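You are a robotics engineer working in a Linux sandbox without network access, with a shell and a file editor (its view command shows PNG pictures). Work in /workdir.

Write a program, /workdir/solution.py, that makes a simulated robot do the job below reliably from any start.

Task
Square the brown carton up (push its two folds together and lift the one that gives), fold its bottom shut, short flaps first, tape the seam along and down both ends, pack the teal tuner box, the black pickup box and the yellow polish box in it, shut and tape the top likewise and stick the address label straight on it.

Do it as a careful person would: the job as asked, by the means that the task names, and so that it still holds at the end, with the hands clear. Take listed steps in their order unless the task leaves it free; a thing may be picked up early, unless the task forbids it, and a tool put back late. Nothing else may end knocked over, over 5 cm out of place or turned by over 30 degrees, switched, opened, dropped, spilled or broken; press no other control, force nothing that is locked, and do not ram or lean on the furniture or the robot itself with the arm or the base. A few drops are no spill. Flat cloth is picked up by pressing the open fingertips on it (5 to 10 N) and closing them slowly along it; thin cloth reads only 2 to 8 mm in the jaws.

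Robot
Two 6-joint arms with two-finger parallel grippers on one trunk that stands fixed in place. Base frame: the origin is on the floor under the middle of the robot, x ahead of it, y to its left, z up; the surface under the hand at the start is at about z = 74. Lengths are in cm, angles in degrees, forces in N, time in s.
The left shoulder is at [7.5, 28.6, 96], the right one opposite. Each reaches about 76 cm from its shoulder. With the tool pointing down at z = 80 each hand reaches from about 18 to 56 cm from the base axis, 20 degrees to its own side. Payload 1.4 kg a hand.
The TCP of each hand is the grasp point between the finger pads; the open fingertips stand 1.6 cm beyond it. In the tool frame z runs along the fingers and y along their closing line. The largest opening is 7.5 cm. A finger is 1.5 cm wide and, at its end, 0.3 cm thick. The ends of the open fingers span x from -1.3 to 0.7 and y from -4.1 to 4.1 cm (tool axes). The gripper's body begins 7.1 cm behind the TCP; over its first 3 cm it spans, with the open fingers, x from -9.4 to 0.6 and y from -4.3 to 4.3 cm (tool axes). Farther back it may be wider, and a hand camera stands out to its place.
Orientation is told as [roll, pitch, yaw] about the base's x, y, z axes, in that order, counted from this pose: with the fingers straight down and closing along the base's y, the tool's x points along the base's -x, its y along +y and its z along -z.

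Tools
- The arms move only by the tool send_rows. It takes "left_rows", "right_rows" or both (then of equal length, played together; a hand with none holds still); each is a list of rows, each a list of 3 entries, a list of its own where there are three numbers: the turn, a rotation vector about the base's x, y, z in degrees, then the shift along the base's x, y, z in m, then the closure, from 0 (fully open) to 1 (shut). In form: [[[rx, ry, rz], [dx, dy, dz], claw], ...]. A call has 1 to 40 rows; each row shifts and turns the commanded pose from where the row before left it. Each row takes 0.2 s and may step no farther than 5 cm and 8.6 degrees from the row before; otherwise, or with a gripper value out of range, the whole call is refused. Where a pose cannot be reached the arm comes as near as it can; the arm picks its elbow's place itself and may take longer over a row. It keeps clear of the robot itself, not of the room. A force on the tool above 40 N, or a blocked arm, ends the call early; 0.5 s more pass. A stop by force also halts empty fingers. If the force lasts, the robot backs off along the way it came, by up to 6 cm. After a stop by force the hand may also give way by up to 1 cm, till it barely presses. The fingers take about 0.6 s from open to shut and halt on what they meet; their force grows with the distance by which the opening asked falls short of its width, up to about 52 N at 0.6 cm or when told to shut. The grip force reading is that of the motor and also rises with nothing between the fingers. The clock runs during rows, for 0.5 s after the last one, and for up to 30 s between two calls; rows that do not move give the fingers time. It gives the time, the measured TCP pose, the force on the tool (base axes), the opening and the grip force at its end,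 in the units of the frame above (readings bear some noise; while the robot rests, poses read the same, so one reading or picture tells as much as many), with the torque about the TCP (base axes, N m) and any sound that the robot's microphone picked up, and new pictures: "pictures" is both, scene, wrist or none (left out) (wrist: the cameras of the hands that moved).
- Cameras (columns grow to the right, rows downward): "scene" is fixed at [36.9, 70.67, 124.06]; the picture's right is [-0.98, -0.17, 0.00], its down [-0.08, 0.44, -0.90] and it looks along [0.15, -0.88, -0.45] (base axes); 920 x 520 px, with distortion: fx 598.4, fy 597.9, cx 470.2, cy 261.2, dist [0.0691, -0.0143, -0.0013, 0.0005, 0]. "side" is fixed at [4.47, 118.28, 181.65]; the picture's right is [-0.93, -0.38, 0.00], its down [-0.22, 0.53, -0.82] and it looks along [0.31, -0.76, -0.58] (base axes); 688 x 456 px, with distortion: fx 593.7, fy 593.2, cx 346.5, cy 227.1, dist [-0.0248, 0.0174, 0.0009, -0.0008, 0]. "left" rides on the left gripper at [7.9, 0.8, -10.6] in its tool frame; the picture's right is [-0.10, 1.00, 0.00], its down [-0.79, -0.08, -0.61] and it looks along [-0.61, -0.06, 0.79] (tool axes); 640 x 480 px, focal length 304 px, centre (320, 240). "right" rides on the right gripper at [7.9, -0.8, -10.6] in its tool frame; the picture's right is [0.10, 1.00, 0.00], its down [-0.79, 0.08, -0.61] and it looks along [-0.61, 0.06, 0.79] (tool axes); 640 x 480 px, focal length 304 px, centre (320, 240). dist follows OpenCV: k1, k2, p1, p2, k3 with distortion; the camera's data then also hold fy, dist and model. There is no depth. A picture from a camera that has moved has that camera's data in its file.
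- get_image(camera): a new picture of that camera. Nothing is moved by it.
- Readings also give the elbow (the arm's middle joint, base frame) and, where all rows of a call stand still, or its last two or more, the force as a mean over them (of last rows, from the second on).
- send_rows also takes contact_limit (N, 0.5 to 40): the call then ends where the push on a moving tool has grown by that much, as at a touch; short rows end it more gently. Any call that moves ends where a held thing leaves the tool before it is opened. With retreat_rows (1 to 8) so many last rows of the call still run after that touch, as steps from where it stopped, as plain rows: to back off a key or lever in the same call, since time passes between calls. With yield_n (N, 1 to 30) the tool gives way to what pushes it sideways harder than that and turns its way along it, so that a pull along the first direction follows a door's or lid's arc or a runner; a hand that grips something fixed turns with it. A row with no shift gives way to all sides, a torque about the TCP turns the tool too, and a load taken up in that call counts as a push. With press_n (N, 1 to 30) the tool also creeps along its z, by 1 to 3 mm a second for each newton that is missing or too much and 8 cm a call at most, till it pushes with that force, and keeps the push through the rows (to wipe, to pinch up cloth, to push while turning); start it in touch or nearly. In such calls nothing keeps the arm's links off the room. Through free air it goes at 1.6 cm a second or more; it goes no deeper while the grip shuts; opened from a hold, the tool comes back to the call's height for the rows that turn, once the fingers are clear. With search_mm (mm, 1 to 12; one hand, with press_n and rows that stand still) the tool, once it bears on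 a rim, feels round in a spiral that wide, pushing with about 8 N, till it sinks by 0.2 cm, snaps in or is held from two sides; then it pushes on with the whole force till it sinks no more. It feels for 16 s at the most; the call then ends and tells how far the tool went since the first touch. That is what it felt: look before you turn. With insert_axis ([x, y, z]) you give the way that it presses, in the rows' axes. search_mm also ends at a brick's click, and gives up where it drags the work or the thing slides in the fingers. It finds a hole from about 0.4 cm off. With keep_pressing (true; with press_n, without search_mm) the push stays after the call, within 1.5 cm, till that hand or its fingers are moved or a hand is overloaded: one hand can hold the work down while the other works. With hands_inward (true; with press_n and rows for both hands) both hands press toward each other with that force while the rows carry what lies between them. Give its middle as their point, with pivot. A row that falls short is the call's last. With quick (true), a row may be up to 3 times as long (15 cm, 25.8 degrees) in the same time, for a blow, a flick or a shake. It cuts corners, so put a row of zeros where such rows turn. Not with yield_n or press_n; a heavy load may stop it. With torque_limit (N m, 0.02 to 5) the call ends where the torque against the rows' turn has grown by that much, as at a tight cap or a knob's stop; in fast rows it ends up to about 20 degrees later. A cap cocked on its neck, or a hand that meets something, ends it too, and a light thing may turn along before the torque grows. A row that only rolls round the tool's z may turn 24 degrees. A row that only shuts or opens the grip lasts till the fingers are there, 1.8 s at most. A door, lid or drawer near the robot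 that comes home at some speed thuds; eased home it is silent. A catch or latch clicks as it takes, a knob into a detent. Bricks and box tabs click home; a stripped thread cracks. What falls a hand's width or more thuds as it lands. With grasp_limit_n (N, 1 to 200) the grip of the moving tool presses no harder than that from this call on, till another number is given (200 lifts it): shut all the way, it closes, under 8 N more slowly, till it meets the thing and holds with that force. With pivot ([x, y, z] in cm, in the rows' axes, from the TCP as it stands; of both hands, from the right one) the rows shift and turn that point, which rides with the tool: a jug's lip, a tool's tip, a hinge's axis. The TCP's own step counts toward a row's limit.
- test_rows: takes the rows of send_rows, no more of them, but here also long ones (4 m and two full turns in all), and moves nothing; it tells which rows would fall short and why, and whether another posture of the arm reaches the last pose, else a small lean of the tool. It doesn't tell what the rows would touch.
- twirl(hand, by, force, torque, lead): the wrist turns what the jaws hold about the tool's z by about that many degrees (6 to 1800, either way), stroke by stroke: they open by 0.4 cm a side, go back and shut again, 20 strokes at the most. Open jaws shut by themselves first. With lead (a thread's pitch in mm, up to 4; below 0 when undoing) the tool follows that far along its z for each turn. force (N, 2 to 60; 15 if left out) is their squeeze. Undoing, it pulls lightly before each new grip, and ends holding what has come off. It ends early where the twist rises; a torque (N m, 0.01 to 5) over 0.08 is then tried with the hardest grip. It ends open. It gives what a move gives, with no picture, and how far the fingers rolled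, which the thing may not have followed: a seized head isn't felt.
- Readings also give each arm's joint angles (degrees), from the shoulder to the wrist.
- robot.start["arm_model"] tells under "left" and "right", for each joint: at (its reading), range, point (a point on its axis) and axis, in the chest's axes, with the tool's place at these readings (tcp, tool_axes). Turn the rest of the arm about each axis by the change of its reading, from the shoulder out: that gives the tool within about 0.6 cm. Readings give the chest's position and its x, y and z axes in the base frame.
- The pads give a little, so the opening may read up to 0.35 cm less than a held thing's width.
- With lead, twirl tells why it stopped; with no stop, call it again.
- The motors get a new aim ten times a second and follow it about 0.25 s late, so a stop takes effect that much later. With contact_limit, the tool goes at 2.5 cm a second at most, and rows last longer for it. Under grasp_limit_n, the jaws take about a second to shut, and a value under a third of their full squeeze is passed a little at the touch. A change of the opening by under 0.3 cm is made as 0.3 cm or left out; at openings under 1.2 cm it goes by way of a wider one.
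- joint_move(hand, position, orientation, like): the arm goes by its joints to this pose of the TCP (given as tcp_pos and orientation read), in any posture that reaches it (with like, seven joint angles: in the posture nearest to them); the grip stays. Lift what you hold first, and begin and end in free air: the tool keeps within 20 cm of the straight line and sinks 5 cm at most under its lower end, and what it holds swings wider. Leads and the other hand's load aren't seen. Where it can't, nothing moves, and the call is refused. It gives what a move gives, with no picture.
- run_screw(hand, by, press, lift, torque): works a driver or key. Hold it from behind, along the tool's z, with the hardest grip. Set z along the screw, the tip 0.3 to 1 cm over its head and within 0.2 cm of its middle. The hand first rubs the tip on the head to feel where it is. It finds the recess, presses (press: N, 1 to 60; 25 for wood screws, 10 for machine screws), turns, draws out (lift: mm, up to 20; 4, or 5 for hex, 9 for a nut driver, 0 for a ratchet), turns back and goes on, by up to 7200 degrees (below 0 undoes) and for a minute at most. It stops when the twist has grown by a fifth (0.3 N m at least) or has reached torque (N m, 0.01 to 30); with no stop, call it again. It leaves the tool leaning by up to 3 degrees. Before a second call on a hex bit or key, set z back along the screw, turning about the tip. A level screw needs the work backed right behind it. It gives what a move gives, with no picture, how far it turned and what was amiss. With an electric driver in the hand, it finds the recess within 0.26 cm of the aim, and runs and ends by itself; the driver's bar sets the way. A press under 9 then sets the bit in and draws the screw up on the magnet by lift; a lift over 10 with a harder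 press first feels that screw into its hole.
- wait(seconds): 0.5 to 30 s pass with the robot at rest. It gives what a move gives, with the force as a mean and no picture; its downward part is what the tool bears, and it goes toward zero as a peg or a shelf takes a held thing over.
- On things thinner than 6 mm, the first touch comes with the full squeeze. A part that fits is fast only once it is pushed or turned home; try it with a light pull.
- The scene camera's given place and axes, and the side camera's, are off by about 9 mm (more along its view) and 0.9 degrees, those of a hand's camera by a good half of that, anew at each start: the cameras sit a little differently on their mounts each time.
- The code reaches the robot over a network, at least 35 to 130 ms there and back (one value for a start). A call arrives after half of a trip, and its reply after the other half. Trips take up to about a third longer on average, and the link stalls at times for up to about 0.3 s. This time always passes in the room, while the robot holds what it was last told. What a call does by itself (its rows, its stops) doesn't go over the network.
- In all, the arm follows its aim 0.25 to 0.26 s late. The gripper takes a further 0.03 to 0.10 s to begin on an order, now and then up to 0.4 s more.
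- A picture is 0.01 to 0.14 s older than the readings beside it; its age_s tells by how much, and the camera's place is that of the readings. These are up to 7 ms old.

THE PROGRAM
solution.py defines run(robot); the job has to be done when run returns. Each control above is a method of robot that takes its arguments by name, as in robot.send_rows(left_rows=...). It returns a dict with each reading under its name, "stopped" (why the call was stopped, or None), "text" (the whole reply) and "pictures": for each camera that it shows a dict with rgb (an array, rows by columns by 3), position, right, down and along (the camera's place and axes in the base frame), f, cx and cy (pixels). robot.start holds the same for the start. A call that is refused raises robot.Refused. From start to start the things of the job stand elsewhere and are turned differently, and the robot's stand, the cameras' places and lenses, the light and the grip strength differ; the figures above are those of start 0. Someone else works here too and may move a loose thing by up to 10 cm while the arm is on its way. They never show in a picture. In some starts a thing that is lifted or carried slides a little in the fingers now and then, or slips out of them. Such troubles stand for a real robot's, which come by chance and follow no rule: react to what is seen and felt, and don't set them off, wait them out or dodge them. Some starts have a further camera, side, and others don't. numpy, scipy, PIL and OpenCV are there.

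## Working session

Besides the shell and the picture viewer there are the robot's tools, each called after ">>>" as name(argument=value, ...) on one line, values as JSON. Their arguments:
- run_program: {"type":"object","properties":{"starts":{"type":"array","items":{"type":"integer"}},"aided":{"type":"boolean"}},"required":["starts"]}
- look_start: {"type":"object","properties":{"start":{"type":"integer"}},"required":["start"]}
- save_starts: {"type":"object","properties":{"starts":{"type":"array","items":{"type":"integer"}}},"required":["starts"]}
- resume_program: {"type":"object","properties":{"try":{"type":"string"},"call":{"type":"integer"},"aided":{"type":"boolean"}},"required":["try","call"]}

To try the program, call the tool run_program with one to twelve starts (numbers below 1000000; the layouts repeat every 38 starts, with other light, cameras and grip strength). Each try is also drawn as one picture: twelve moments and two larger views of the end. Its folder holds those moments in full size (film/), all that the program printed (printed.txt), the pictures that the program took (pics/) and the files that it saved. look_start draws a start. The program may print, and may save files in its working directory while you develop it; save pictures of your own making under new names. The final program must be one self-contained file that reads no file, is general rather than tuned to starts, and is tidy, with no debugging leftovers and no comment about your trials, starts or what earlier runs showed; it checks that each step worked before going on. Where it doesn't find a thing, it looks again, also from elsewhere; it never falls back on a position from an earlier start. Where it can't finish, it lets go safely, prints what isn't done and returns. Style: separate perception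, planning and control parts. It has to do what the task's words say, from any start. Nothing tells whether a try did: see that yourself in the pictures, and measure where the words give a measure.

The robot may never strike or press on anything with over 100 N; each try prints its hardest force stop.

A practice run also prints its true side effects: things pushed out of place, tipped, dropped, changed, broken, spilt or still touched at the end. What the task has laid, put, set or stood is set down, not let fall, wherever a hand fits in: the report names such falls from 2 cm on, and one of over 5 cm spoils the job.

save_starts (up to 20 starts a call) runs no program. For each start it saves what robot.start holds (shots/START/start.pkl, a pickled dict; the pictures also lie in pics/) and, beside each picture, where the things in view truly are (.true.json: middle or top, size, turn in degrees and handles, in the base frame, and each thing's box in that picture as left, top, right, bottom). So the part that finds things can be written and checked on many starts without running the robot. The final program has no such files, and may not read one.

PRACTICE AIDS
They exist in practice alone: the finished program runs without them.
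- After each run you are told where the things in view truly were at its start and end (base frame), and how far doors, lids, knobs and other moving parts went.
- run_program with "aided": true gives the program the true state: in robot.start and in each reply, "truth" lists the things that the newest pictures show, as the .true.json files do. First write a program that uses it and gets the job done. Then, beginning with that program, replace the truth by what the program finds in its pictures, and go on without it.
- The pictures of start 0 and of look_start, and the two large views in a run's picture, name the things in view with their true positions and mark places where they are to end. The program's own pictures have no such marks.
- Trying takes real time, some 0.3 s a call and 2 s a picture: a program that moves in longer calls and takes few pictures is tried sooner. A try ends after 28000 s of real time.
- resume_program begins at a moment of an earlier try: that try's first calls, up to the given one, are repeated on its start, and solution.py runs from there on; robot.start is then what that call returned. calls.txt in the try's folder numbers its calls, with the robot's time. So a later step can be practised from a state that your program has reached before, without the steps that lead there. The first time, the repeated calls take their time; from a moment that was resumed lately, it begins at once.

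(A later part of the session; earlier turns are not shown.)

```bash
cd /workdir; cat src/h4_packing.py src/f2_boxes.py
```

```text
# ---------------------------------------------------------------- control: the boxes and the label

BOX_GRIP = 25.0
LABEL_GAP = (0.01, 0.14)


class Packing(Skill):
    """Puts the boxes into the carton with the right hand."""

    def pack(self, name):
        """Takes a box from the table into the carton, unless it is there."""
        for attempt in range(9):
            if name not in self.eyes.places:
                return
            place = self.eyes.places[name]
            task = self.eyes.carton, name, place, self.arms.posture("left")
            plan = plan_packing(self.room, *task)
            if not plan and attempt < 5 and self.nudge(name, plan_nudge(self.room, self.eyes.table, *task)):
                continue
            plan = plan or plan_packing(self.room, *task, least=0.1)
            if not plan:
                raise Trouble(f"the hand has no room to take the {name}")
            grasp, pick, berth = plan
            try:
                if self.pick_up(name, grasp, pick):
                    self.put_in(name, berth)
            except Halted:
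                self.recover(name, place, pick)
        raise Trouble(f"the hand does not get the {name} into the carton")

    def nudge(self, name, plan):
        """Slides a box out of a tight place, if there is a plan for that."""
        if plan:
            stages, there = plan
            self.arms.travel("right", stages["above"][0])
            if self.eyes.stays(name, "right"):
                for stage, pace in DRAG_PACES:
                    self.arms.move({"right": stages[stage]}, pace)
                self.eyes.note(name, there)
                self.eyes.refresh(name, "right")
        return bool(plan)

    def holds(self, name):
        return -0.6 < self.arms.gap("right") - BOXES[name][1] < 0.9

    def pick_up(self, name, grasp, aims):
        arms = self.arms
        arms.travel("right", aims[0])
        if not self.eyes.stays(name, "right"):
            return False
        arms.move({"right": aims[1]}, 1.2)
        arms.settle("right")
        arms.grip("right", 0.0, grasp_limit_n=BOX_GRIP)
        if not self.holds(name):
            self.let_go(aims)
            return False
        self.eyes.forget(name)
        arms.load["right"] = placed(box_balls(BOXES[name]), grasp.inv())
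        arms.move({"right": aims[2].changed(gap=0.0)}, 1.5)
        return True

    def let_go(self, pick):
        self.arms.unload("right")
        self.arms.move({"right": pick[1]}, rest=2)
        self.arms.move({"right": pick[0]}, 1.5)

    def put_in(self, name, aims):
        arms, down = self.arms, [aim.changed(gap=0.0) for aim in aims[:5]]
        arms.travel("right", down[0])
        arms.move({"right": down[1:4]}, 1.5)
        arms.settle("right")
        arms.move({"right": down[4].changed(push=-Z * 3)}, 0.5)
        if not self.holds(name) or arms.miss("right")[2] > 2.0:
            raise Halted(f"the {name} has not gone down to its place")
        arms.grip("right", aims[5].gap + 0.2)
        arms.unload("right")
        arms.move({"right": aims[5:]}, 1.5)

    def recover(self, name, place, pick):
        """After a mishap, sets a box that is still held back in its place, and looks for one that is not in the carton."""
        arms, eyes = self.arms, self.eyes
        over_carton = eyes.carton.hull(40).distances(arms.pose("right").p) < -1.5
        arms.come_off("right")
        if arms.load["right"] is not None:
            arms.travel("right", pick[2].changed(gap=0.0))
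            arms.move({"right": pick[1].changed(gap=0.0)}, 1.0)
            self.let_go(pick)
            over_carton = False
        if not over_carton:
            eyes.note(name, place)
            eyes.refresh(name, "right")
        eyes.standing(UPRIGHT)


class Labelling(Skill):
    """Peels the label off its feeder with the right hand and sticks it on the carton with both."""

    def peel(self):
        """Takes the label by its free end; jaws that meet nothing, or the feeder's lip, try again farther in or out."""
        arms, eyes, deeper = self.arms, self.eyes, 0.0
        for _ in range(7):
            style, aims, spot = plan_label(self.room, eyes.carton, eyes.places[LABEL] @ Pose(X * deeper), arms.posture("left"))
            arms.travel("right", aims[0])
            if not eyes.stays(LABEL, "right"):
                continue
            arms.settle("right")
            arms.move({"right": aims[1]}, 0.8)
            arms.settle("right")
            arms.grip("right", 0.0, grasp_limit_n=FULL_GRIP)
            if not self.holds():
                deeper += 0.6 if arms.gap("right") < LABEL_GAP[0] else -0.8
                arms.move({"right": aims[1]}, rest=2)
                arms.move({"right": aims[0]}, 1.0)
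                continue
            arms.move({"right": aims[2]}, 0.5)
            arms.move({"right": aims[3]}, 0.8)
            if not self.holds():
                raise Trouble("it has slipped out of the jaws")
            arms.load["right"] = placed(LABEL_BALLS, label_grasp(20, *style).inv())
            return style, spot
        raise Trouble("the hand does not get hold of it")

    def holds(self):
        return LABEL_GAP[0] < self.arms.gap("right") < LABEL_GAP[1]

    def lay(self, style, spot):
        arms = self.arms
        lay, dabs = plan_laying(self.room, self.eyes.carton, spot, style)
        arms.travel("right", lay[0])
        arms.settle("right")
        arms.load["right"] = None
        arms.move({"right": lay[1:4]}, 0.8)
        arms.travel("left", dabs[0].away(Z * 2))
        arms.settle("left")
        arms.move({"left": dabs[:5]}, 0.8)
        arms.move({"right": lay[4]}, rest=2)
        arms.move({"right": lay[5]}, 0.6)
        arms.move({"right": lay[6], "left": dabs[5]}, 1.5)
        arms.travel("right", REST["right"])

    def press(self, spot):
        arms = self.arms
        dabs = self.room.choose("left", dab_options(spot, sum(DAB_ROWS, [])), arms.posture("right"), ignore=[CARTON])
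        arms.travel("left", dabs[0].away(Z))
        arms.settle("left")
        arms.move({"left": dabs + [dabs[-1].away(Z * 4)]}, 0.8)


# ---------------------------------------------------------------- planning: the boxes and the label

BERTHS = {"teal tuner box": (3.9, 0.0, (12, 17, 22)), "black pickup box": (-3.8, 0.0, (12, 17, 22)),
          "yellow polish box": (-3.2, 3.5, (6, 11))}
FLOOR = 2 * CARD - SHUT_HEIGHT
BOX_PLAY = 1.7


def box_grasps(size):
    """Poses of the tool in a box's frame, with its jaws across the box and its fingers leaning from the camera's side."""
    for lean, along in itertools.product((0, 10, 20, 30, 40), (0, -1.5, 1.5, -3)):
        yield abs(lean - 15) / 100 + abs(along) / 8, Pose((along, 0, size[2] / 2 - 1.1), tool_axes(turn(Y, -lean) @ -Z, -X))


def berth_options(carton, name, grasp):
    """Ways to lower a box into the carton and to draw the open hand out. The hand leans away from the near wall."""
    (across, height, rolls), size = BERTHS[name], BOXES[name]
    side = np.sign(across)
    for along, roll, rise in itertools.product((1.5, 3, 4.2, 0), rolls, (0, 10, 20)):
        if abs(along) + size[0] / 2 > WALL_HALF[0] - 1:
            continue
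        edge = vec(along, across - side * size[1] / 2, FLOOR + height)
        berth = Pose((along, across, FLOOR + height + size[2] / 2)).turned(X, side * roll, edge)
        over = Pose((along / 2, across / 3, OPEN_HEIGHT + size[2] / 2 + 2), turn(Y, -rise))
        rim = Pose((along, across / 3, OPEN_HEIGHT - 4), turn(Y, -rise / 2))
        clear = berth.shifted(berth.R[:, 2] * (6 - height))
        way = [Aim(carton.pose @ pose @ grasp, gap=size[1]) for pose in (over, rim, clear, berth.toward(clear, 0.3), berth)]
        yield rise / 100 + roll / 60, way + [aim.changed(gap=size[1] + 1.0) for aim in way[::-1]]


def pick_options(box, grasp, rolls):
    """Ways to come down round a box; the hand may roll a little against it."""
    for half, roll in itertools.product((0, 180), rolls):
        pose = box.pose @ Pose((0, 0, abs(roll) / 40), turn(Z, half) @ turn(X, roll)) @ grasp
        around = Aim(pose, gap=min(FULL_GAP, box.size[1] + BOX_PLAY + abs(roll) / 20))
        yield abs(roll) / 12, [around.away(pose.R @ grasp.R.T @ Z * 5), around, around.changed(gap=box.size[1]).away(Z * 7)]


def plan_packing(room, carton, name, pose, other, least=0.8):
    """A grasp on a box, and the right hand's aims that pick it up and that put it into the carton; or None."""
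    box, rolls = Block(pose, BOXES[name]), (0, -10, 10, -20, 20)[:3 if least > 0.5 else 5]
    beside = [block for near in BOXES if near != name for block in room.blocks.get(near, ())]
    best, plan = -math.inf, None
    for penalty, grasp in sorted(box_grasps(box.size), key=lambda option: option[0]):
        if 1.4 - penalty <= best:
            break
        ease, pick = room.rank("right", pick_options(box, grasp, rolls), other, ignore=(*BOXES, "table"), touched=[beside] * 3,
                               least=max(least, best + penalty), enough=1.4)
        if pick:
            more, berth = room.rank("right", berth_options(carton, name, grasp), other, ignore=[CARTON], touched=[carton.blocks()] * 10,
                                    least=max(0.1, best + penalty), enough=1.4)
            if berth:
                best, plan = min(ease, more) - penalty, (grasp, pick, berth)
    return plan


def nudge_options(box, there):
    """Ways to slide a box to another pose; the fingertips press behind its middle, lest it tip."""
    back = Pose(unit(box.pose.p - there.p) * 0.6 + Z * box.size[2] / 2)
    for lean, twist in itertools.product((12, 22, 32, 42, 50), range(0, 360, 20)):
        axes = turn(Z, twist) @ turn(Y, -lean) @ TOOL_DOWN
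        yield lean / 60 + abs(axes[1, 1]) / 2, drag_stages(back @ box.pose, back @ there, axes, 1.6)


def plan_nudge(room, table, carton, name, pose, other):
    """The right hand's aims that slide a box to where it has room to take it, and the box's pose there; or None."""
    box, ends = Block(pose, BOXES[name]), []
    rims = outline(box)
    for distance, heading in itertools.product((3, 6, 9), range(0, 360, 45)):
        shift = pose.R @ turn(Z, heading) @ X * distance
        now, *later = (room.space(rims + shift * share, [name]) for share in (0, 0.3, 0.6, 1))
        if min(later) > min(1.0, now - 0.1) and table.distances(rims + shift - Z * 10).max() < 0:
            ends.append((distance / 3 - min(later[-1], 3) / 2, pose.shifted(shift)))
    for _, there in sorted(ends, key=lambda end: end[0]):
        if plan_packing(room, carton, name, there, other, 1.3):
            stages = room.rank("right", nudge_options(box, there), other, ignore=(name, "table"), least=0.4, enough=2.0)[1]
            if stages:
                return stages, there
    return None


def box_balls(size):
    return np.array([(x * (size[0] / 2 - 1.6), y * (size[1] / 2 - 1.6), 0, size[2] / 2 + 0.3) for x in np.linspace(-1, 1, 4) for y in (-1, 1)])


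LABEL_HOLD = vec(-LABEL_SIZE[0] / 2 + 0.5, 0.0, 0.0)
PAD = vec(0.0, 0.0, 0.6)


def label_grasp(pitch, camera, swing=0):
    """The tool's pose in the label's frame, whose x leads from the free end along it. The jaws stand one over the other."""
    axes = turn(Y, pitch) @ turn(Z, swing) @ tool_axes(X, camera * Y)
    return Pose(LABEL_HOLD - axes @ PAD, axes)


def peel_options(label, camera, swing):
    """Ways to take the label by its free end and draw it off the feeder."""
    for pitch in (10, 20, 30):
        around = Aim(label @ label_grasp(pitch, camera, swing), point=PAD, gap=2.4)
        along, held = label.R[:, 0], around.changed(gap=0.0)
        yield pitch / 40, [around.away(-around.pose.R[:, 2] * 4), around, held.away(Z * 1.5 - along * 2), held.away(Z * 8 - along * 6)]


def lay_options(spot, camera, swing):
    """Ways to lower the label on a spot, far end first, and to draw the jaws off it."""
    reach = LABEL_SIZE[0] / 2 - LABEL_HOLD[0] - 0.1
    for pitch in (24, 30, 36):
        aims = []
        for height, share in ((9.5, 0.0), (6.0, 0.0), (3.5, 0.3), (2.8 * math.sin(math.radians(pitch)) + 0.3, 1.0)):
            back = reach - math.sqrt(reach ** 2 - min(height, 6.0) ** 2)
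            aims.append(Aim(spot @ label_grasp(20 + share * (pitch - 20), camera, swing).shifted(vec(back, 0, height)), point=PAD, gap=0.0))
        ajar = aims[-1].changed(gap=1.0)
        yield pitch / 60, aims + [ajar, ajar.away(spot.R @ vec(-3, 0, 0.6)), ajar.away(spot.R @ vec(-6, 0, 5))]


def dab_options(spot, places, force=7.0):
    """Ways for the shut left hand to press on places of a spot, three aims for each."""
    for lean, azimuth, twist in itertools.product((10, 20, 30), range(-90, 91, 30), range(0, 360, 45)):
        axes = spot.R @ turn(Z, azimuth) @ turn(Y, lean) @ turn(Z, twist) @ TOOL_DOWN
        corner = vec(-0.3 - np.sign(round(axes[2, 0], 3)), 0, 1.6)
        down = [Aim.at(spot(*place, 0), axes, corner, -Z * force, 0.0) for place in places]
        yield lean / 40 + (corner[0] < 0) / 2, [aim for dab in down for aim in (dab.away(Z * 1.2), dab, dab.away(Z * 1.2))]


LABEL_OFFSET = 3.2
LABEL_BALLS = np.array([(x, y, -drop, 2.0) for x, drop in ((-1, 0.5), (3.5, 2.5)) for y in (-2, 2)])
DAB_ROWS = [[(x, y) for y in (0, -2.6, 2.6)] for x in (4.4, 1.5, -1.5, -4.4)]


def plan_label(room, carton, label, other):
    """The right hand's grasp on the label, its aims for peeling it, and the spot on one long flap where it is to lie."""
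    best, plan, lid = -math.inf, None, [[carton.hull(SHUT_HEIGHT)]] * 7
    for camera, swing in itertools.product((1, -1), (0, -20, 20, -40, 40)):
        ease, peel = room.rank("right", peel_options(label, camera, swing), other, ignore=[LABEL], enough=2.0)
        for half, side in itertools.product((0, 180), (1, -1)) if peel else ():
            spot = carton.pose @ Pose((0, side * LABEL_OFFSET, SHUT_HEIGHT), turn(Z, half))
            more = room.rank("right", lay_options(spot, camera, swing), ignore=[CARTON], touched=lid, least=0.2, enough=2.0)[0]
            if min(ease, more) - abs(swing) / 25 > best:
                best, plan = min(ease, more) - abs(swing) / 25, ((camera, swing), peel, spot)
    if plan is None:
        raise Trouble("the hand has no room to take it")
    return plan


def plan_laying(room, carton, spot, style):
    """The right hand's aims that lay the label, and the left hand's that press its far half on meanwhile."""
    lay = room.choose("right", lay_options(spot, *style), ignore=[CARTON], touched=[[carton.hull(SHUT_HEIGHT)]] * 7, least=0.2)
    holder = Sweep([aim.posture("right") for aim in lay[3:]])
    return lay, room.choose("left", dab_options(spot, [row[0] for row in DAB_ROWS[:2]]), holder, ignore=[CARTON])
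```

```bash
cd /workdir; cat src/g_ctl.py
```

```text
# ---------------------------------------------------------------- control: moving the arms

OTHER = {"left": "right", "right": "left"}
JOINT_LAG = vec(0.07, 0.12, 0.08, 0.33, 0.27, 0.32)
JOINT_DROOP = vec(-0.07, 0.13, -0.02, -0.04, -0.05, -0.05)


class Arms:
    """Moves both arms in true coordinates, by way of their models."""

    def __init__(self, robot, room):
        self.robot, self.room, self.reply = robot, room, robot.start
        self.models = {hand: ArmModel(hand) for hand in SIDE}
        self.opening = {hand: self.gap(hand) for hand in SIDE}
        self.load = {hand: None for hand in SIDE}
        self.weight = {hand: (0.0, FINGERTIP) for hand in SIDE}
        self.command, self.aim, self.trim, self.lag, self.sounds = {}, {}, {}, {}, []
        for hand in SIDE:
            self.rebase(hand)

    def rebase(self, hand):
        """Takes the place where an arm stands as its command."""
        self.command[hand] = Pose(self.reply[hand + "_tcp_pos"], from_rpy(self.reply[hand + "_orientation"]))
        self.trim[hand], self.lag[hand] = np.zeros(6), np.zeros(6)
        self.aim[hand] = Aim(self.pose(hand), gap=self.opening[hand])

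    def recalibrate(self, models):
        self.models = models
        for hand in SIDE:
            self.aim[hand] = Aim(self.pose(hand), gap=self.opening[hand])

    def readings(self, hand):
        return np.delete(np.array(self.reply[hand + "_joint angles"], float), 2)

    def angles(self, hand):
        """The readings, less what the gears give under the tool's load."""
        q = self.readings(hand)
        if not (self.weight[hand][0] or hand in self.aim and self.aim[hand].push.any()):
            return q
        own = weight_torques(hand, q)
        borne = np.radians(inverse(hand, self.command[hand]) - q - self.lag[hand] + JOINT_DROOP) * JOINT_STIFFNESS
        return q + gear_errors(own - borne) - gear_errors(own)

    def pose(self, hand):
        return self.models[hand].tool(self.angles(hand))

    def gap(self, hand):
        return float(self.reply[hand + "_finger_gap"])

    def force(self, hand):
        return np.array(self.reply[hand + "_force"], float)

    def posture(self, hand):
        return Posture(hand, inverse(hand, self.pose(hand)), self.gap(hand), self.load[hand])

    def carrying(self, hand, q):
        weight, middle = self.weight[hand]
        return joint_torques(hand, q, Z * weight, forward(hand, q)(middle))

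    def commands_for(self, hand, track):
        """The poses to command so that the soft, rubbing joints follow a list of aims."""
        commands, last = [self.command[hand]], self.models[hand].readings(self.aim[hand].pose)
        for aim in track:
            q = self.models[hand].readings(aim.pose)
            self.lag[hand], last = np.clip(self.lag[hand] + q - last, -JOINT_LAG, JOINT_LAG), q
            torques = joint_torques(hand, q, aim.push, forward(hand, q)(aim.point)) + self.carrying(hand, q)
            q = q + torques * JOINT_GIVE + self.lag[hand] + self.trim[hand] - JOINT_DROOP
            commands.append(forward(hand, np.clip(q, JOINT_LOW + 0.7, JOINT_HIGH - 0.7)))
        return commands

    def send(self, rows, options):
        """Returns whether all the rows ran."""
        try:
            self.reply = self.robot.send_rows(**rows, **options)
        except self.robot.Refused:
            return False
        self.sounds += (self.reply.get("heard") or "").replace(",", " ").split()
        return not self.reply["stopped"] and "out of reach" not in self.reply["text"]

    def play(self, tracks, **options):
        """Plays lists of aims, one aim a row."""
        commands = {hand: self.commands_for(hand, track) for hand, track in tracks.items()}
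        rows = {hand: [] for hand in tracks}
        for k in range(len(next(iter(tracks.values())))):
            steps = {hand: (poses[k + 1].p - poses[k].p, rotvec(poses[k + 1].R @ poses[k].R.T)) for hand, poses in commands.items()}
            parts = int(max(max(np.linalg.norm(shift) / 4.8, np.linalg.norm(spin) / 8.3) for shift, spin in steps.values())) + 1
            for hand, (shift, spin) in steps.items():
                if tracks[hand][k].gap is not None:
                    self.opening[hand] = tracks[hand][k].gap
                claw = float(np.clip(1 - self.opening[hand] / FULL_GAP, 0, 1))
                rows[hand] += [[(spin / parts).tolist(), (shift / parts / 100).tolist(), claw]] * parts
        count = len(next(iter(rows.values())))
        calls = math.ceil(count / 40)
        for k in range(calls):
            part = slice(k * count // calls, (k + 1) * count // calls)
            if not self.send({hand + "_rows": rows[hand][part] for hand in rows}, options):
                for hand in tracks:
                    self.opening[hand] = FULL_GAP * (1 - rows[hand][part][0][2])
                    self.rebase(hand)
                raise Halted(f"the {' or '.join(tracks)} arm was stopped")
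        for hand, track in tracks.items():
            self.command[hand], self.aim[hand] = commands[hand][-1], track[-1].changed(gap=self.opening[hand])

    def move(self, goals, pace=2.5, rest=0, **options):
        """Moves along straight lines through a pose or aim, or a list of them, for each hand; pace is in cm a row."""
        goals = {hand: [g if isinstance(g, Aim) else Aim(g) for g in (goal if isinstance(goal, list) else [goal])]
                 for hand, goal in goals.items()}
        tracks = {hand: [self.aim[hand]] for hand in goals}
        for k in range(max(map(len, goals.values()))):
            legs = {hand: (tracks[hand][-1], aims[min(k, len(aims) - 1)]) for hand, aims in goals.items()}
            length = max(max(a.pose.gap(b.pose)[0], a.pose.gap(b.pose)[1] / 3, np.linalg.norm(a.push - b.push) / 5)
                         for a, b in legs.values())
            count = max(1, math.ceil(length / pace))
            for hand, (a, b) in legs.items():
                tracks[hand] += [a.toward(b, (n + 1) / count) for n in range(count)]
        self.play({hand: track[1:] + track[-1:] * rest for hand, track in tracks.items()}, **options)

    def grip(self, hand, gap, **options):
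        self.play({hand: [self.aim[hand].changed(gap=gap)] * 2}, **options)

    def withdraw(self, hand, distance):
        """Draws a hand back along its fingers, and up or inward as far as its arm needs."""
        aim, other = self.aim[hand], self.posture(OTHER[hand])
        goals = [aim.away(unit(Z * up - Y * SIDE[hand] * inward - aim.pose.R[:, 2]) * distance)
                 for up, inward in ((0, 0), (0, 0.3), (0.4, 0.3), (0.4, 0.6), (0.8, 0.9))]
        self.move({hand: max(goals, key=lambda goal: min(1.5, self.room.ease(hand, goal, other, ignore=[CARTON])))}, 2.0)

    def travel(self, hand, goal, ignore=(), pace=4.0):
        """Takes one arm to an aim by a free way."""
        if joint_margin(hand, goal.pose) < 1:
            raise Trouble(f"a place is out of the {hand} arm's reach")
        way = [inverse(hand, self.aim[hand].pose)]
        way += self.room.route(hand, way[0], inverse(hand, goal.pose), max(self.gap(hand), goal.gap or 0),
                               self.posture(OTHER[hand]), self.load[hand], ignore)
        track = []
        for a, b in zip(way, way[1:]):
            shift, spin = forward(hand, a).gap(forward(hand, b))
            count = math.ceil(max(shift * 1.1, spin / 1.9, np.abs(b - a).max() / 2) / pace + 0.01)
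            track += [Aim(forward(hand, a + (b - a) * (n + 1) / count)) for n in range(count)]
        track[len(track) // 3:] = [aim.changed(gap=goal.gap) for aim in track[len(track) // 3:]]
        self.trim[hand] = np.zeros(6)
        self.play({hand: track + [goal]})

    def unload(self, hand):
        self.load[hand], self.weight[hand] = None, (0.0, FINGERTIP)

    def come_off(self, hand):
        """Draws a hand out of whatever it is at. It lets go first, unless it carries something."""
        if self.gap(hand) < 1.0:
            self.unload(hand)
        with contextlib.suppress(Halted):
            self.relax(hand)
        with contextlib.suppress(Halted):
            if self.load[hand] is None and self.opening[hand] < self.gap(hand) - 0.1:
                self.grip(hand, min(FULL_GAP, self.gap(hand) + 2.0))
        aim, other = self.aim[hand], self.posture(OTHER[hand])
        ways = [unit(Z * up - aim.pose.R[:, 2] * back) for up, back in ((1, 1), (0.3, 1), (1, 0), (1, -0.5), (0, 1))]
        goals = [aim.away(way * distance) for distance in (8, 4) for way in ways]
        for goal in sorted(goals, key=lambda goal: -min(1.5, self.room.ease(hand, goal, other, self.load[hand], [CARTON])))[:3]:
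            with contextlib.suppress(Halted):
                return self.move({hand: goal}, 1.5)

    def place(self, hand):
        return self.pose(hand)(self.aim[hand].point)

    def miss(self, hand):
        return self.place(hand) - self.aim[hand].place

    def relax(self, hand):
        """Stops a hand's push, where it is."""
        self.move({hand: self.aim[hand].away(self.miss(hand))}, 1.0)

    def strain(self, hand):
        q = self.readings(hand)
        carried = np.degrees(self.carrying(hand, q) / JOINT_STIFFNESS)
        return inverse(hand, self.command[hand]) - q - carried - self.trim[hand] - self.lag[hand] + JOINT_DROOP

    def felt(self, hand):
        """The force with which the tool pushes, from how far the joints give way."""
        q = self.readings(hand)
        give = [np.degrees(joint_torques(hand, q, axis, forward(hand, q)(self.aim[hand].point)) / JOINT_STIFFNESS) for axis in (X, Y, Z)]
        return np.linalg.lstsq((np.array(give) / JOINT_LAG).T, self.strain(hand) / JOINT_LAG, rcond=None)[0]

    def stray(self, hand):
        """By how much a hand misses its aim, other than along its push."""
        miss, push = self.miss(hand), self.aim[hand].push
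        return miss - push * (push @ miss) / max(push @ push, 1e-6)

    def settle(self, *hands, within=0.15):
        """Makes up for what is left of the joints' friction and of a load's weight."""
        for _ in range(3):
            off = [hand for hand in hands if np.linalg.norm(self.stray(hand)) > within]
            if not off:
                return
            for hand in off:
                goal = self.aim[hand].pose.shifted(self.miss(hand) - self.stray(hand))
                self.trim[hand] = np.clip(self.trim[hand] + 0.7 * (inverse(hand, goal) - inverse(hand, self.pose(hand))), -4, 4)
            self.play({hand: [self.aim[hand]] for hand in off})

    def look(self, hand, slack=9):
        picture = self.robot.get_image(camera=hand)["pictures"][hand]
        in_the_way = np.vstack([self.posture(OTHER[hand]).bulk, self.posture(hand).upper_arm])
        return View(hand, picture, self.angles(hand), self.gap(hand), self.models[hand], in_the_way, slack)
```

```bash
cd /workdir; cat src/g_eyes.py src/e_fit.py
```

```text
# ---------------------------------------------------------------- control: looking

SURVEY = ((34, -30, 100, -10, -5, 40), (36, -28, 104, -30, 15, 70), (48, -12, 98, 10, -25, 60), (28, -6, 90, -30, -15, 80),
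          (42, -4, 96, 0, -45, 15), (44, -26, 98, 0, -35, -10), (34, -12, 104, 0, -18, 0), (32, -2, 96, 10, -20, -55),
          (34, 0, 108, 20, 10, -65), (36, -24, 90, 30, 15, -90), (32, -28, 106, 20, 0, -90), (42, -22, 106, 10, -20, -40))
UNSEEN = [Block(Pose((60, 0, TABLE_Z + 4)), (200, 200, 10)), Block(Pose((50, -62, 100)), (200, 40, 200)),
          Block(Pose((50, 0, TABLE_Z), turn(Y, 24)) @ Pose((10, 0, 14)), (20, 200, 30))]
SIGHT = unit(vec(0, -0.3, 1))


def mirrored(hand, x, y, z, roll, pitch, yaw, gap=None):
    """An aim that is given for the right hand, for either hand."""
    s = -SIDE[hand]
    return Aim(Pose((x, s * y, z), from_rpy((s * roll, pitch, s * yaw))), gap=gap)


REST = {hand: mirrored(hand, 30, -32, 104, 0, -20, 0) for hand in SIDE}


def sight_options(hand, mount, target, distance, heading, drop, gap, here):
    """Ways to get a target into the free part of the hand's picture, seen about along a heading and from a height angle."""
    upright = tool_axes(SIGHT, X).T
    for swing, more, roll, back in itertools.product((0, -20, 20, -40, 40, -60, 60), (0, 12, -12, 25), range(-90, 91, 30), (0, 5)):
        way = turn(Z, heading + swing) @ turn(Y, drop + more) @ X
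        axes = tool_axes(way, turn(Z, heading + swing) @ Y) @ turn(Z, roll) @ upright
        pose = Pose(target - way * (distance + back), axes) @ mount.inv()
        yield abs(swing) / 50 + abs(more) / 25 + back / 10 + here.gap(pose)[1] / 200, [Aim(pose, gap=gap)]


class Eyes:
    """Takes pictures with the hands' cameras and keeps track of where the things are."""

    def __init__(self, arms):
        self.arms, self.room = arms, arms.room
        self.places, self.views = {}, []
        self.table = self.carton = self.frame = self.flaps = None

    def survey(self):
        """Looks over the table from many sides, learns the arms' errors from the pictures and finds the things."""
        arms, views = self.arms, []
        self.room.blocks["surroundings"] = UNSEEN
        for hand in SIDE:
            arms.travel(hand, REST[hand])
        for hand in SIDE:
            for spot in SURVEY:
                arms.travel(hand, mirrored(hand, *spot, FULL_GAP))
                views.append(arms.look(hand, slack=31))
            arms.travel(hand, REST[hand])
        arms.recalibrate(calibrate(views, match_features(views)))
        self.table = find_table(views)
        for name, thing in THINGS.items():
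            self.note(name, find(thing, views, self.table) or self.seek(name))
        self.room.bound(self.table, find_leaflet(views, self.table), self.places[GUN])

    def note(self, name, pose):
        self.places[name] = pose
        self.room.put(name, pose)
        return pose

    def forget(self, name):
        self.places.pop(name, None)
        self.room.blocks.pop(name, None)

    def screens(self, *shown):
        return self.room.obstacles(("table", "surroundings", *shown))

    def look_at(self, hand, target, distance, heading=None, drop=52):
        """A view of a place; unless a heading is given, from the hand's own side."""
        arms = self.arms
        heading = Pose(R=tool_axes(Z, target - arm_base(hand))).yaw if heading is None else heading
        options = sight_options(hand, arms.models[hand].mount, target, distance, heading, drop, arms.opening[hand], arms.pose(hand))
        aims = self.room.choose(hand, sorted(options, key=lambda option: option[0]), arms.posture(OTHER[hand]), arms.load[hand], least=2.0, enough=2.6)
        arms.travel(hand, aims[0])
        return arms.look(hand)

    def seek(self, name):
        """Looks over the whole table for a thing, with whichever hands are free to."""
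        views = []
        hands = sorted(SIDE, key=lambda hand: (hand == "left") != (name == GUN))
        for hand in (hand for hand in hands if self.arms.aim[hand].push @ Z > -1):
            for x, y in ((35, 32), (55, 28), (45, 5), (30, 12)):
                try:
                    views.append(self.look_at(hand, vec(x, SIDE[hand] * y, TABLE_Z), 34))
                except Trouble:
                    continue
            self.arms.travel(hand, REST[hand])
            pose = find(THINGS[name], views, self.table, self.screens(name)) if views else None
            if pose:
                return pose
        raise Trouble(f"the {name} is not to be seen")

    def locate(self, name, views):
        """Where a thing lies now: near where it was, as some views show, or else wherever further looks find it."""
        thing, last = THINGS[name], self.places[name]
        fit = Fit(thing.shape, views, self.screens(name))
        pose = fit.search(last, 1, 5)
        if fit.agreement(pose)[0] > 1.25 * SOUND_FIT:
            return self.note(name, pose)
        hand = views[0].hand
        wider = [self.look_at(hand, last.p, 32, heading) for heading in (None, 60 * SIDE[hand])]
        return self.note(name, find(thing, views + wider, self.table, self.screens(name)) or self.seek(name))

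    def stays(self, name, *hands):
        """Whether a thing still lies where it was, as the hands see it from where they are."""
        last, before = self.places[name], [self.arms.aim[hand] for hand in hands]
        shift, spin = last.gap(self.locate(name, [self.arms.look(hand) for hand in hands]))
        if shift > 0.9 or spin > 4:
            return False
        self.note(name, last)
        for hand, aim in zip(hands, before):
            if aim is not self.arms.aim[hand]:
                self.arms.travel(hand, aim)
        return True

    def refresh(self, name, hand):
        """Looks at a thing that a hand has just let go of."""
        self.locate(name, [self.arms.look(hand)])

    def grasp_on(self, name, hand, grasp):
        """The pose of the tool in the frame of a thing that it holds, about by a given grasp."""
        fit, tool = Fit(THINGS[name].shape, [self.arms.look(hand)]), self.arms.pose(hand)
        pose = fit.search(tool @ grasp.inv(), 2, 8)
        return pose.inv() @ tool if fit.agreement(pose)[0] > SOUND_FIT else grasp

    def inspect(self, forms, guess, hands=tuple(SIDE)):
        """Looks at the opened carton, which has one of some forms and is about on a level frame."""
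        middle, views = forms[0][0](guess).pose.p, []
        for distance, heading, reach, swing in ((36, 50, 3, 10), (42, 10, 12, 40)):
            views += [self.look_at(hand, middle, distance, -SIDE[hand] * heading) for hand in hands]
            frame, carton, flaps, agreement = fit_carton(forms, guess, views, self.screens(CARTON), reach, swing)
            if agreement > SOUND_CARTON:
                self.frame, self.flaps, self.views = frame, flaps, views
                return self.expect(carton, flap_height(flaps[1].min()))
        raise Trouble("the carton is not as it should be")

    def expect(self, carton, above=OPEN_HEIGHT):
        self.places.pop(CARTON, None)
        self.carton, self.room.blocks[CARTON] = carton, [carton.hull(above)]
        return carton

    def tube(self, middle):
        """The opened carton, which lies about over a level frame."""
        self.expect(lying(middle))
        return self.inspect(LYING_FORMS, middle)

    def standing(self, *states, hands=tuple(SIDE)):
        """The carton, which stands about where it was expected, with its flaps about in one of some states."""
        below, highest = self.carton.below, min(np.hstack(state).min() for state in states)
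        self.expect(self.carton, flap_height(highest))
        return self.inspect([form for state in states for form in standing_forms(below, state)], self.carton.ground, hands)

    def tape(self, known):
        """For each place on the tape's track, whether there is tape on it, as is known of some."""
        carton = self.standing(SHUT, HALF_SHUT)
        taped = known | (np.max([tape_contrasts(carton, view) for view in self.views], axis=0) > TAPE_CONTRAST)
        for hand, swing, drop in (("right", 20, 45), ("left", -130, 45), ("right", -5, 25), ("left", -155, 25)):
            if not (taped[:8] if hand == "right" else taped[-8:]).all():
                with contextlib.suppress(Trouble):
                    view = self.look_at(hand, carton.pose(9 * SIDE[hand], 0, 3), 26, carton.pose.yaw + swing, drop)
                    taped |= tape_contrasts(carton, view) > TAPE_CONTRAST
        return taped

    def label(self):
        """Where the label lies on the shut carton, or None."""
        lid = self.carton.pose @ Pose(Z * SHUT_HEIGHT)
        views = []
        for hand in SIDE:
            views.append(self.look_at(hand, lid.p, 28, drop=65))
            fit = Fit(label_shape(), views)
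            pose = fit.search(lid, 6, 20)
            if min(fit.agreement(pose)) > SOUND_LABEL:
                return pose
            self.arms.travel(hand, REST[hand])
        return None


# ---------------------------------------------------------------- perception: fitting shapes to pictures

class Shape:
    """What a thing looks like: solid blocks, points on its edges with their directions, and points of known tints."""

    def __init__(self):
        self.blocks = []
        self.rims, self.runs, self.spots, self.tints = np.zeros((0, 3)), np.zeros((0, 3)), np.zeros((0, 3)), np.zeros(0, int)

    def curve(self, points):
        points = np.asarray(points, float)
        self.rims, self.runs = np.vstack([self.rims, (points[1:] + points[:-1]) / 2]), np.vstack([self.runs, np.diff(points, axis=0)])
        return self

    def paint(self, points, tint):
        if tint:
            self.spots, self.tints = np.vstack([self.spots, points]), np.append(self.tints, [list(TINTS).index(tint)] * len(points))
        return self

    def solid(self, block, tint, spacing=1.0):
        """Adds a block, its edges and the tint of its faces."""
        self.blocks.append(block)
        for axis in range(3):
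            along, first, second = np.roll(np.diag(block.size / 2), -axis, axis=0)
            count = int(block.size[axis] / spacing + 0.5)
            for a, b in itertools.product((1, -1), repeat=2) if count else ():
                self.curve(block.pose(np.outer(np.linspace(-1, 1, count + 1), along) + a * first + b * second))
            counts = [int(2 * np.linalg.norm(half) / (2 * spacing) + 0.5) for half in (first, second)]
            face = [a * first + b * second for a, b in itertools.product(*[(np.arange(n) * 2 + 1 - n) / max(n, 1) for n in counts])]
            for side in (1, -1) if face else ():
                self.paint(block.pose(np.array(face) + side * along), tint)
        return self

    def shown(self, view, pose, screens=()):
        """Which of the edge points and of the tinted points neither the thing itself nor other blocks hide from a camera."""
        points, eye = np.vstack([self.rims, self.spots]), pose.inv()(view.pose.p)
        hidden = np.zeros(len(points), bool)
        for block in self.blocks + [screen.on(pose.inv()) for screen in screens]:
            hidden |= block.crossed(points, eye)
        return ~hidden[:len(self.rims)], ~hidden[len(self.rims):]


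class Fit:
    """Moves a shape in the plane of its x and y axes till it agrees best with some views."""

    def __init__(self, shape, views, screens=()):
        self.shape, self.views, self.screens = shape, views, screens

    def votes(self, view, pose, moves, level):
        """What a view holds at the edge points and at the tinted points, for each move (x, y, turn) from a pose."""
        rims, spots = self.shape.shown(view, pose, self.screens)
        points = np.vstack([self.shape.rims[rims], self.shape.spots[spots]]).astype(np.float32)
        seen = view.pose.inv() @ pose
        run = view.pixels(seen(self.shape.rims[rims] + self.shape.runs[rims] / 10)) - view.pixels(seen(self.shape.rims[rims]))
        across = edge_turn(run)
        turns, which = np.unique(moves[:, 2], return_inverse=True)
        turned = np.array([points @ (seen.R @ turn(Z, angle)).T for angle in turns], np.float32)
        pixels = view.pixels(turned[which] + (moves[:, :2] @ seen.R.T[:2] + seen.p).astype(np.float32)[:, None])
        return (view.read(view.edges(level), across, pixels[:, :len(across)]),
                view.read(view.tints(), self.shape.tints[spots], pixels[:, len(across):]))

    def scores(self, pose, moves=np.zeros((1, 3)), level=0):
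        votes = [self.votes(view, pose, moves, level) for view in self.views]
        return sum(edges.sum(axis=1) + 0.5 * tints.sum(axis=1) for edges, tints in votes) / 100

    def best_move(self, pose, shifts, turns, level):
        moves = np.array(list(itertools.product(shifts, shifts, turns)), float)
        scores = self.scores(pose, moves, level)
        x, y, angle = moves[scores.argmax()]
        return scores.max(), pose @ Pose((x, y, 0), turn(Z, angle))

    def polish(self, pose, stages=((1, 0.45), (0, 0.2), (0, 0.08))):
        lever = np.linalg.norm(self.shape.rims[:, :2], axis=1).mean()
        for level, step in stages:
            steps = np.array((0, -1, 1, -2, 2)) * step
            score, pose = self.best_move(pose, steps, np.degrees(steps / lever), level)
        return score, pose

    def search(self, guess, reach, swing):
        """The best pose within some cm and degrees of a guess."""
        lever = np.linalg.norm(self.shape.rims[:, :2], axis=1).mean()
        turns = np.linspace(-swing, swing, 2 * math.ceil(math.radians(swing) * lever / 0.9) + 1)
        shifts = np.arange(-math.ceil(reach), math.ceil(reach) + 1)
        rough = sorted((self.best_move(guess @ Pose(R=turn(Z, angle)), shifts, [0], 2) for angle in turns), key=lambda item: -item[0])
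        return max((self.polish(pose) for _, pose in rough[:4]), key=lambda item: item[0])[1]

    def agreement(self, pose):
        """How well the edges and the tints are borne out, from -1 to 1 each."""
        votes = [self.votes(view, pose, np.zeros((1, 3)), 0) for view in self.views]
        return [float(part.sum()) / 100 / (np.count_nonzero(part) + 10) for part in map(np.hstack, zip(*votes))]


def best_views(shape, pose, views, count):
    """Those views that show most of a shape, and from near."""
    def worth(view):
        return view.sees(pose(shape.rims)).sum() / max(np.linalg.norm(view.pose.p - pose.p), 25) ** 0.7

    return sorted(views, key=worth, reverse=True)[:count]
```

```bash
cd /workdir; cat src/e_things.py src/h9_job.py
```

```text
# ---------------------------------------------------------------- perception: how the things look, and where they lie

def ring(middle, radius, spacing=1.0):
    count = max(6, int(2 * math.pi * radius / spacing))
    return np.array([middle + turn(Z, 360 * k / count) @ X * radius for k in range(count + 1)])


def line(*corners, spacing=1.0):
    corners = np.array(corners, float)
    legs = [np.linspace(a, b, max(1, round(np.linalg.norm(b - a) / spacing)), endpoint=False) for a, b in zip(corners, corners[1:])]
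    return np.vstack(legs + [corners[-1:]])


def flat_carton_shape():
    """The flat carton's upper layer; the frame lies on the table under the middle of the front wall."""
    shape = Shape()
    shape.curve(line((-11, -4.7, 0.6), (-11, 4.7, 0.6))).curve(line((27, -5.1, 1.2), (27, 5.1, 1.2)))
    for s in (1, -1):
        shape.curve(line((-10.7, s * 4.7, 0.6), (-10.7, s * 12.8, 0.6), (4.7, s * 12.8, 1.2), (4.7, s * 5.1, 1.2), spacing=1.2))
        shape.curve(line((5.3, s * 5.1, 1.2), (5.3, s * 13.2, 1.2), (26.7, s * 13.2, 1.2), (26.7, s * 5.1, 1.2), spacing=1.2))
    return shape.paint([(x, y, 1.0) for x in np.linspace(-9, 25, 8) for y in (-11, -4, 4, 11)], "card")


def gun_shape():
    top, shape = Z * 2.5, Shape()
    shape.blocks = [Block(Pose(ROLL), (7.6, 7.6, 4.8)), Block(Pose(ROLL, turn(Z, 45)), (7.6, 7.6, 4.8))]
    for middle, radius in ((ROLL, 5.4), (ROLL, 3.7), (ROLLER, ROLLER_RADIUS)):
        shape.curve(ring(middle + top, radius))
    for middle, radius, tint in ((ROLL, 4.6, "tape"), (ROLL, 2.4, "red"), (ROLLER, 0.5, "dark")):
        shape.paint(ring(middle + top, radius, 1.5)[1:], tint)
    return shape.solid(Block(Pose((-8.7, HANDLE_Y, 0)), (12.7, 2.0, 2.7)), "red")


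def label_shape():
    return Shape().solid(Block(Pose(), LABEL_SIZE), "white", 0.8)


class Thing:
    """Something that lies level: its looks, the space it takes, the height of its frame, and the headings that it may have."""

    def __init__(self, shape, blocks, height, headings):
        self.shape, self.blocks, self.height, self.headings = shape, blocks or shape.blocks, TABLE_Z + height, headings


THINGS = {CARTON: Thing(flat_carton_shape(), [FLAT_CARTON], 0, range(-150, -29, 3)),
          GUN: Thing(gun_shape(), GUN_BLOCKS, GUN_WIDTH / 2, range(0, 360, 8)),
          LABEL: Thing(label_shape().solid(FEEDER, "dark", 1.3), [FEEDER, UNDER_LABEL], LABEL_HEIGHT, range(0, 360, 12)),
          **{name: Thing(Shape().solid(Block(Pose(), size), tint, 0.8), None, size[2] / 2, range(0, 180, 12))
             for (name, size), tint in zip(BOXES.items(), ("teal", "dark", "yellow"))}}
SOUND_FIT = 0.2
SOUND_CARTON = 0.1
SOUND_LABEL = 0.05
TAPE_CELLS = (3, 9, 3)
TAPE_CONTRAST = np.repeat((0.1, 0.35, 0.1), TAPE_CELLS)
MAP_STEP = 0.6
MAP_PLACES = np.stack(np.meshgrid(np.arange(8, 85, MAP_STEP), np.arange(-62, 58, MAP_STEP), [0], indexing="ij"), axis=-1)[:, :, 0]


def level_maps(views, height):
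    """Seen from above at a height: how well the views agree on each tint, and on an edge in each direction."""
    tints, edges, seen = 0, 0, 2.0
    for view in views:
        pixels = view.project(MAP_PLACES + Z * height)
        tint = view.read(view.tints(), slice(None), pixels).astype(np.float32)
        tints, seen = tints + tint, seen + tint.any(axis=0)
        layers = []
        for k in range(EDGE_TURNS):
            run = view.project(MAP_PLACES + Z * height + turn(Z, 180 * k / EDGE_TURNS) @ X / 10) - pixels
            layers.append(view.read(view.edges(1), edge_turn(run), pixels))
        edges = edges + np.array(layers, np.float32)
    return tints / seen, edges / seen


def sightings(thing, views, table, count):
    """The likeliest poses of a thing anywhere on the table, from how its top matches the views."""
    shape = thing.shape
    top = shape.rims[:, 2].max()
    tints, edges = level_maps(views, thing.height + top - 0.2)
    rims, spots = shape.rims[:, 2] > top - 1.3, shape.spots[:, 2] > top - 1.3
    reach = int(np.linalg.norm(shape.rims[:, :2], axis=1).max() / MAP_STEP) + 2
    tints = np.array([tint - cv2.blur(tint, (2 * reach, 2 * reach)) for tint in tints])
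    layers = np.pad(np.concatenate([edges, tints / 2]), ((0, 0), (reach, reach), (reach, reach)))
    rows, columns = MAP_PLACES.shape[:2]
    scores = np.zeros((len(thing.headings), rows, columns), np.float32)
    for score, heading in zip(scores, thing.headings):
        runs = shape.runs[rims] @ turn(Z, heading).T
        kinds = np.r_[np.rint(np.arctan2(runs[:, 1], runs[:, 0]) / np.pi * EDGE_TURNS) % EDGE_TURNS, EDGE_TURNS + shape.tints[spots]]
        cells = np.rint(np.vstack([shape.rims[rims], shape.spots[spots]]) @ turn(Z, heading).T / MAP_STEP) + reach
        for kind, (i, j, _) in zip(kinds.astype(int), cells.astype(int)):
            score += layers[kind, i:i + rows, j:j + columns]
    scores[:, table.distances(MAP_PLACES + Z * (TABLE_Z - 5)) > -1] = -np.inf
    for _ in range(count):
        k, i, j = np.unravel_index(scores.argmax(), scores.shape)
        yield Pose(MAP_PLACES[i, j] + Z * thing.height, turn(Z, thing.headings[k]))
        scores[:, max(0, i - 5):i + 6, max(0, j - 5):j + 6] = -np.inf


def find(thing, views, table, screens=()):
    """The pose of a thing that the views bear out best, or None."""
    best, found = SOUND_FIT, None
    for guess in sightings(thing, views, table, 6):
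        fit = Fit(thing.shape, best_views(thing.shape, guess, views, 6), screens)
        pose = fit.search(guess, 1, 8)
        edges, tints = fit.agreement(pose)
        if edges > best and tints > -0.2:
            best, found = edges, pose
        if best > 1.5 * SOUND_FIT:
            break
    return found


def find_table(views):
    """The table's top, from its near edge and its right end."""
    edges, xs, ys = level_maps(views, TABLE_Z)[1], MAP_PLACES[:, 0, 0], MAP_PLACES[0, :, 1]
    near = xs[np.argmax(edges[EDGE_TURNS // 2][:, np.abs(ys) < 40].mean(axis=1) - 100 * ((xs < 12) | (xs > 42)))]
    right = ys[np.argmax(edges[0][(xs > near) & (xs < near + 45)].mean(axis=0) - 100 * (ys > -35))]
    return Block(Pose((near + 50, right + 100, TABLE_Z - 20)), (100, 200, 40))


def find_leaflet(views, table):
    """The pose of the foot of the instruction board that leans behind the carton."""
    shape, guess = Shape().solid(LEAFLET, "white", 1.5), Pose((table.corners()[0, 0] + 38, 0, TABLE_Z))
    return Fit(shape, best_views(shape, guess, views, 8)).search(guess, 14, 26)


def carton_shape(carton, short=0.0, long=0.0):
    shape = Shape()
    for block in carton.blocks(short, long):
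        shape.solid(block, None, 1.5)
    return shape


def fit_flaps(carton, pose, views, flaps, screens):
    """The angles of the upper flaps, by axis and side, starting from the expected ones."""
    flaps = np.array([np.broadcast_to(angles, 2) for angles in flaps], float)
    for axis, k in itertools.product((1, 0), (0, 1)):
        others = [block.on(pose) for n, block in enumerate(carton.blocks(*flaps)) if n != 4 * axis + 2 * k + 1]

        def score(angle):
            shape = Shape().solid(carton.flap_block(axis, 1 - 2 * k, angle), None, 1.5)
            return Fit(shape, views, others + screens).scores(pose, level=1)[0] - abs(angle - flaps[axis, k]) / 12

        flaps[axis, k] = max(range(-6, 94, 3), key=score)
    return flaps


def fit_carton(forms, guess, views, screens, reach, swing):
    """Fits the best of some forms of the carton: how it stands or lies on a level frame, its shear (0 if it is rigid) and its flaps.
    Returns that frame, the carton, its flaps, and how well the views bear them out."""
    def fit(build, shear, flaps):
        return Fit(carton_shape(build(Pose(), shear=shear), *flaps), views, screens)

    firsts = [(*fit(*form).polish(fit(*form).search(guess, reach, swing)), form) for form in forms]
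    _, pose, (build, shear, flaps) = max(firsts, key=lambda item: item[0])
    for step in (4, 0, 2, 1) if shear else (0,):
        if not step:
            flaps = fit_flaps(build(Pose(), shear=shear), pose, views, flaps, screens)
        _, pose, shear = max(((*fit(build, near, flaps).polish(pose, ((0, 0.25), (0, 0.1))), near) for near in {shear, shear - step, shear + step}),
                             key=lambda item: item[0])
    return pose, build(pose, shear=shear), flaps, fit(build, shear, flaps).agreement(pose)[0]


def tape_places(carton):
    """Frames along the track of the tape, y across it and z out of the card: up one end, along the seam and down the other."""
    top = [carton.pose @ Pose((along, 0, SHUT_HEIGHT)) for along in np.linspace(-10.1, 10.1, 9)]
    ends = [[carton.pose @ Pose((side * (WALL_HALF[0] + CARD / 2), 0, height), turn(Y, 90 * side)) for height in (1.1, 2.7, 4.2)]
            for side in (-1, 1)]
    return ends[0] + top + ends[1][::-1]


def tape_contrasts(carton, view):
    """For each place on the tape's track, by how much more orange it is than the card beside it; zero where it is not seen."""
    red, blue, _ = view.chroma(cv2.blur(view.rgb, (3, 3)))
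    orange, contrasts = (red - blue)[None], []
    for place in tape_places(carton):
        sides = [place(np.array([[(along, side * (off + more), 0) for along in (-0.5, 0, 0.5) for more in (0, 0.4, 0.8)] for off in (1.0, 3.1)]))
                 for side in (1, -1) if unit(view.pose.p - place.p) @ place.R[:, 2] > 0.25]
        steps = [np.median(view.read(orange, 0, view.project(strips)), axis=1) @ (1, -1) for strips in sides if view.sees(strips).all()]
        contrasts.append(np.mean(steps) if steps else 0.0)
    return np.array(contrasts)


# ---------------------------------------------------------------- the job

class Job:
    def __init__(self, robot):
        self.eyes = Eyes(Arms(robot, Room()))
        self.arms, self.room = self.eyes.arms, self.eyes.room
        self.squaring, self.carrying, self.folding = Squaring(self.eyes), Carrying(self.eyes), Folding(self.eyes)
        self.taping, self.packing, self.labelling = Taping(self.eyes), Packing(self.eyes), Labelling(self.eyes)
        self.bench = self.gun_home = self.taped = None

    def do(self, step, tries=3):
        """Does a step; after a mishap the hands let go, and it is begun again from what is seen then."""
        for attempt in range(tries):
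            try:
                return step(again=attempt > 0)
            except Trouble:
                self.let_go()
                if attempt == tries - 1:
                    raise

    def let_go(self):
        """Takes the hands clear of the work, and lays the tape gun down."""
        arms = self.arms
        for hand in SIDE:
            arms.come_off(hand)
        for hand in ("right", "left") * 2:
            try:
                if hand == "left" and arms.load[hand] is not None:
                    self.taping.lay_down()
                if arms.aim[hand].pose.gap(REST[hand].pose)[0] > 1:
                    arms.travel(hand, REST[hand])
            except Trouble:
                arms.come_off(hand)

    def look_round(self, again):
        self.eyes.survey()
        self.bench, self.gun_home = plan_work_place(self.room, self.eyes.table), self.eyes.places[GUN]

    def square_up(self, again):
        self.squaring.true_up(self.squaring.square())

    def stand_up(self, again):
        eyes = self.eyes
        if again:
            eyes.inspect(standing_forms(OPEN_HEIGHT, UPRIGHT) + LYING_FORMS, eyes.frame.toward(self.bench, 0.5))
        if not eyes.carton.stands:
            self.carrying.stand_up(self.bench)
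        self.carrying.shift(self.bench)

    def fold(self, again):
        if again:
            self.eyes.standing(*FLAP_STATES)
            if self.eyes.flaps[1].max() < BENT:
                self.carrying.shift(self.bench)
        self.folding.fold()

    def tape(self, again):
        if again:
            self.eyes.standing(HALF_SHUT, SHUT)
            self.carrying.lift_to(self.bench, HALF_SHUT, SHUT)
            if GUN not in self.room.blocks:
                self.eyes.note(GUN, self.eyes.seek(GUN))
        else:
            self.arms.sounds.clear()
            self.taped = np.zeros(sum(TAPE_CELLS), bool)
        aside = self.folding.hold_down("rip" in self.arms.sounds)
        self.taping.pick_up()
        first, last = self.taping.tape(aside)
        self.taping.lay_down()
        self.taped = self.eyes.tape(self.taped | np.repeat((first, False, last), TAPE_CELLS))
        if not self.taped.all():
            raise Trouble("the tape does not lie along the whole seam and down both ends")

    def turn_over(self, again):
        if again:
            self.eyes.inspect(TURNING_FORMS, self.bench)
        if self.eyes.carton.below == OPEN_HEIGHT:
            self.carrying.turn_over(self.bench)
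        self.carrying.shift(self.bench)

    def pack(self, again):
        if again:
            self.eyes.standing(UPRIGHT)
        self.arms.travel("left", REST["left"])
        for name in BOXES:
            self.packing.pack(name)
        self.eyes.standing(UPRIGHT)
        self.carrying.lift_to(self.bench, UPRIGHT)

    def label(self, again):
        eyes, labelling = self.eyes, self.labelling
        spot = None
        if again:
            eyes.standing(SHUT)
            spot = eyes.label()
        if spot is None:
            self.arms.travel("left", REST["left"])
            style, spot = labelling.peel()
            labelling.lay(style, spot)
        labelling.press(spot)
        spot = eyes.label()
        if spot is None or abs(wrap(spot.yaw - eyes.carton.pose.yaw, 180)) > 8:
            raise Trouble("the label does not lie straight on the carton")

    def tidy_up(self, again):
        self.taping.swing([self.gun_home])
        for hand in SIDE:
            self.arms.travel(hand, REST[hand])


def run(robot):
    job = Job(robot)
    steps = [("finding the things", job.look_round), ("squaring the carton up", job.square_up), ("standing it on end", job.stand_up),
             ("folding its bottom", job.fold), ("taping its bottom", job.tape), ("turning it over", job.turn_over),
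             ("packing the boxes", job.pack), ("folding its top", job.fold), ("taping its top", job.tape),
             ("sticking the label on", job.label), ("putting the tape gun back", job.tidy_up)]
    for k, (name, step) in enumerate(steps):
        try:
            job.do(step)
        except Trouble as trouble:
            print(f"Stopped while {name}: {trouble}. Not done: {', '.join(name for name, _ in steps[k:])}.")
            return
    print("The carton is packed, taped and labelled.")
```

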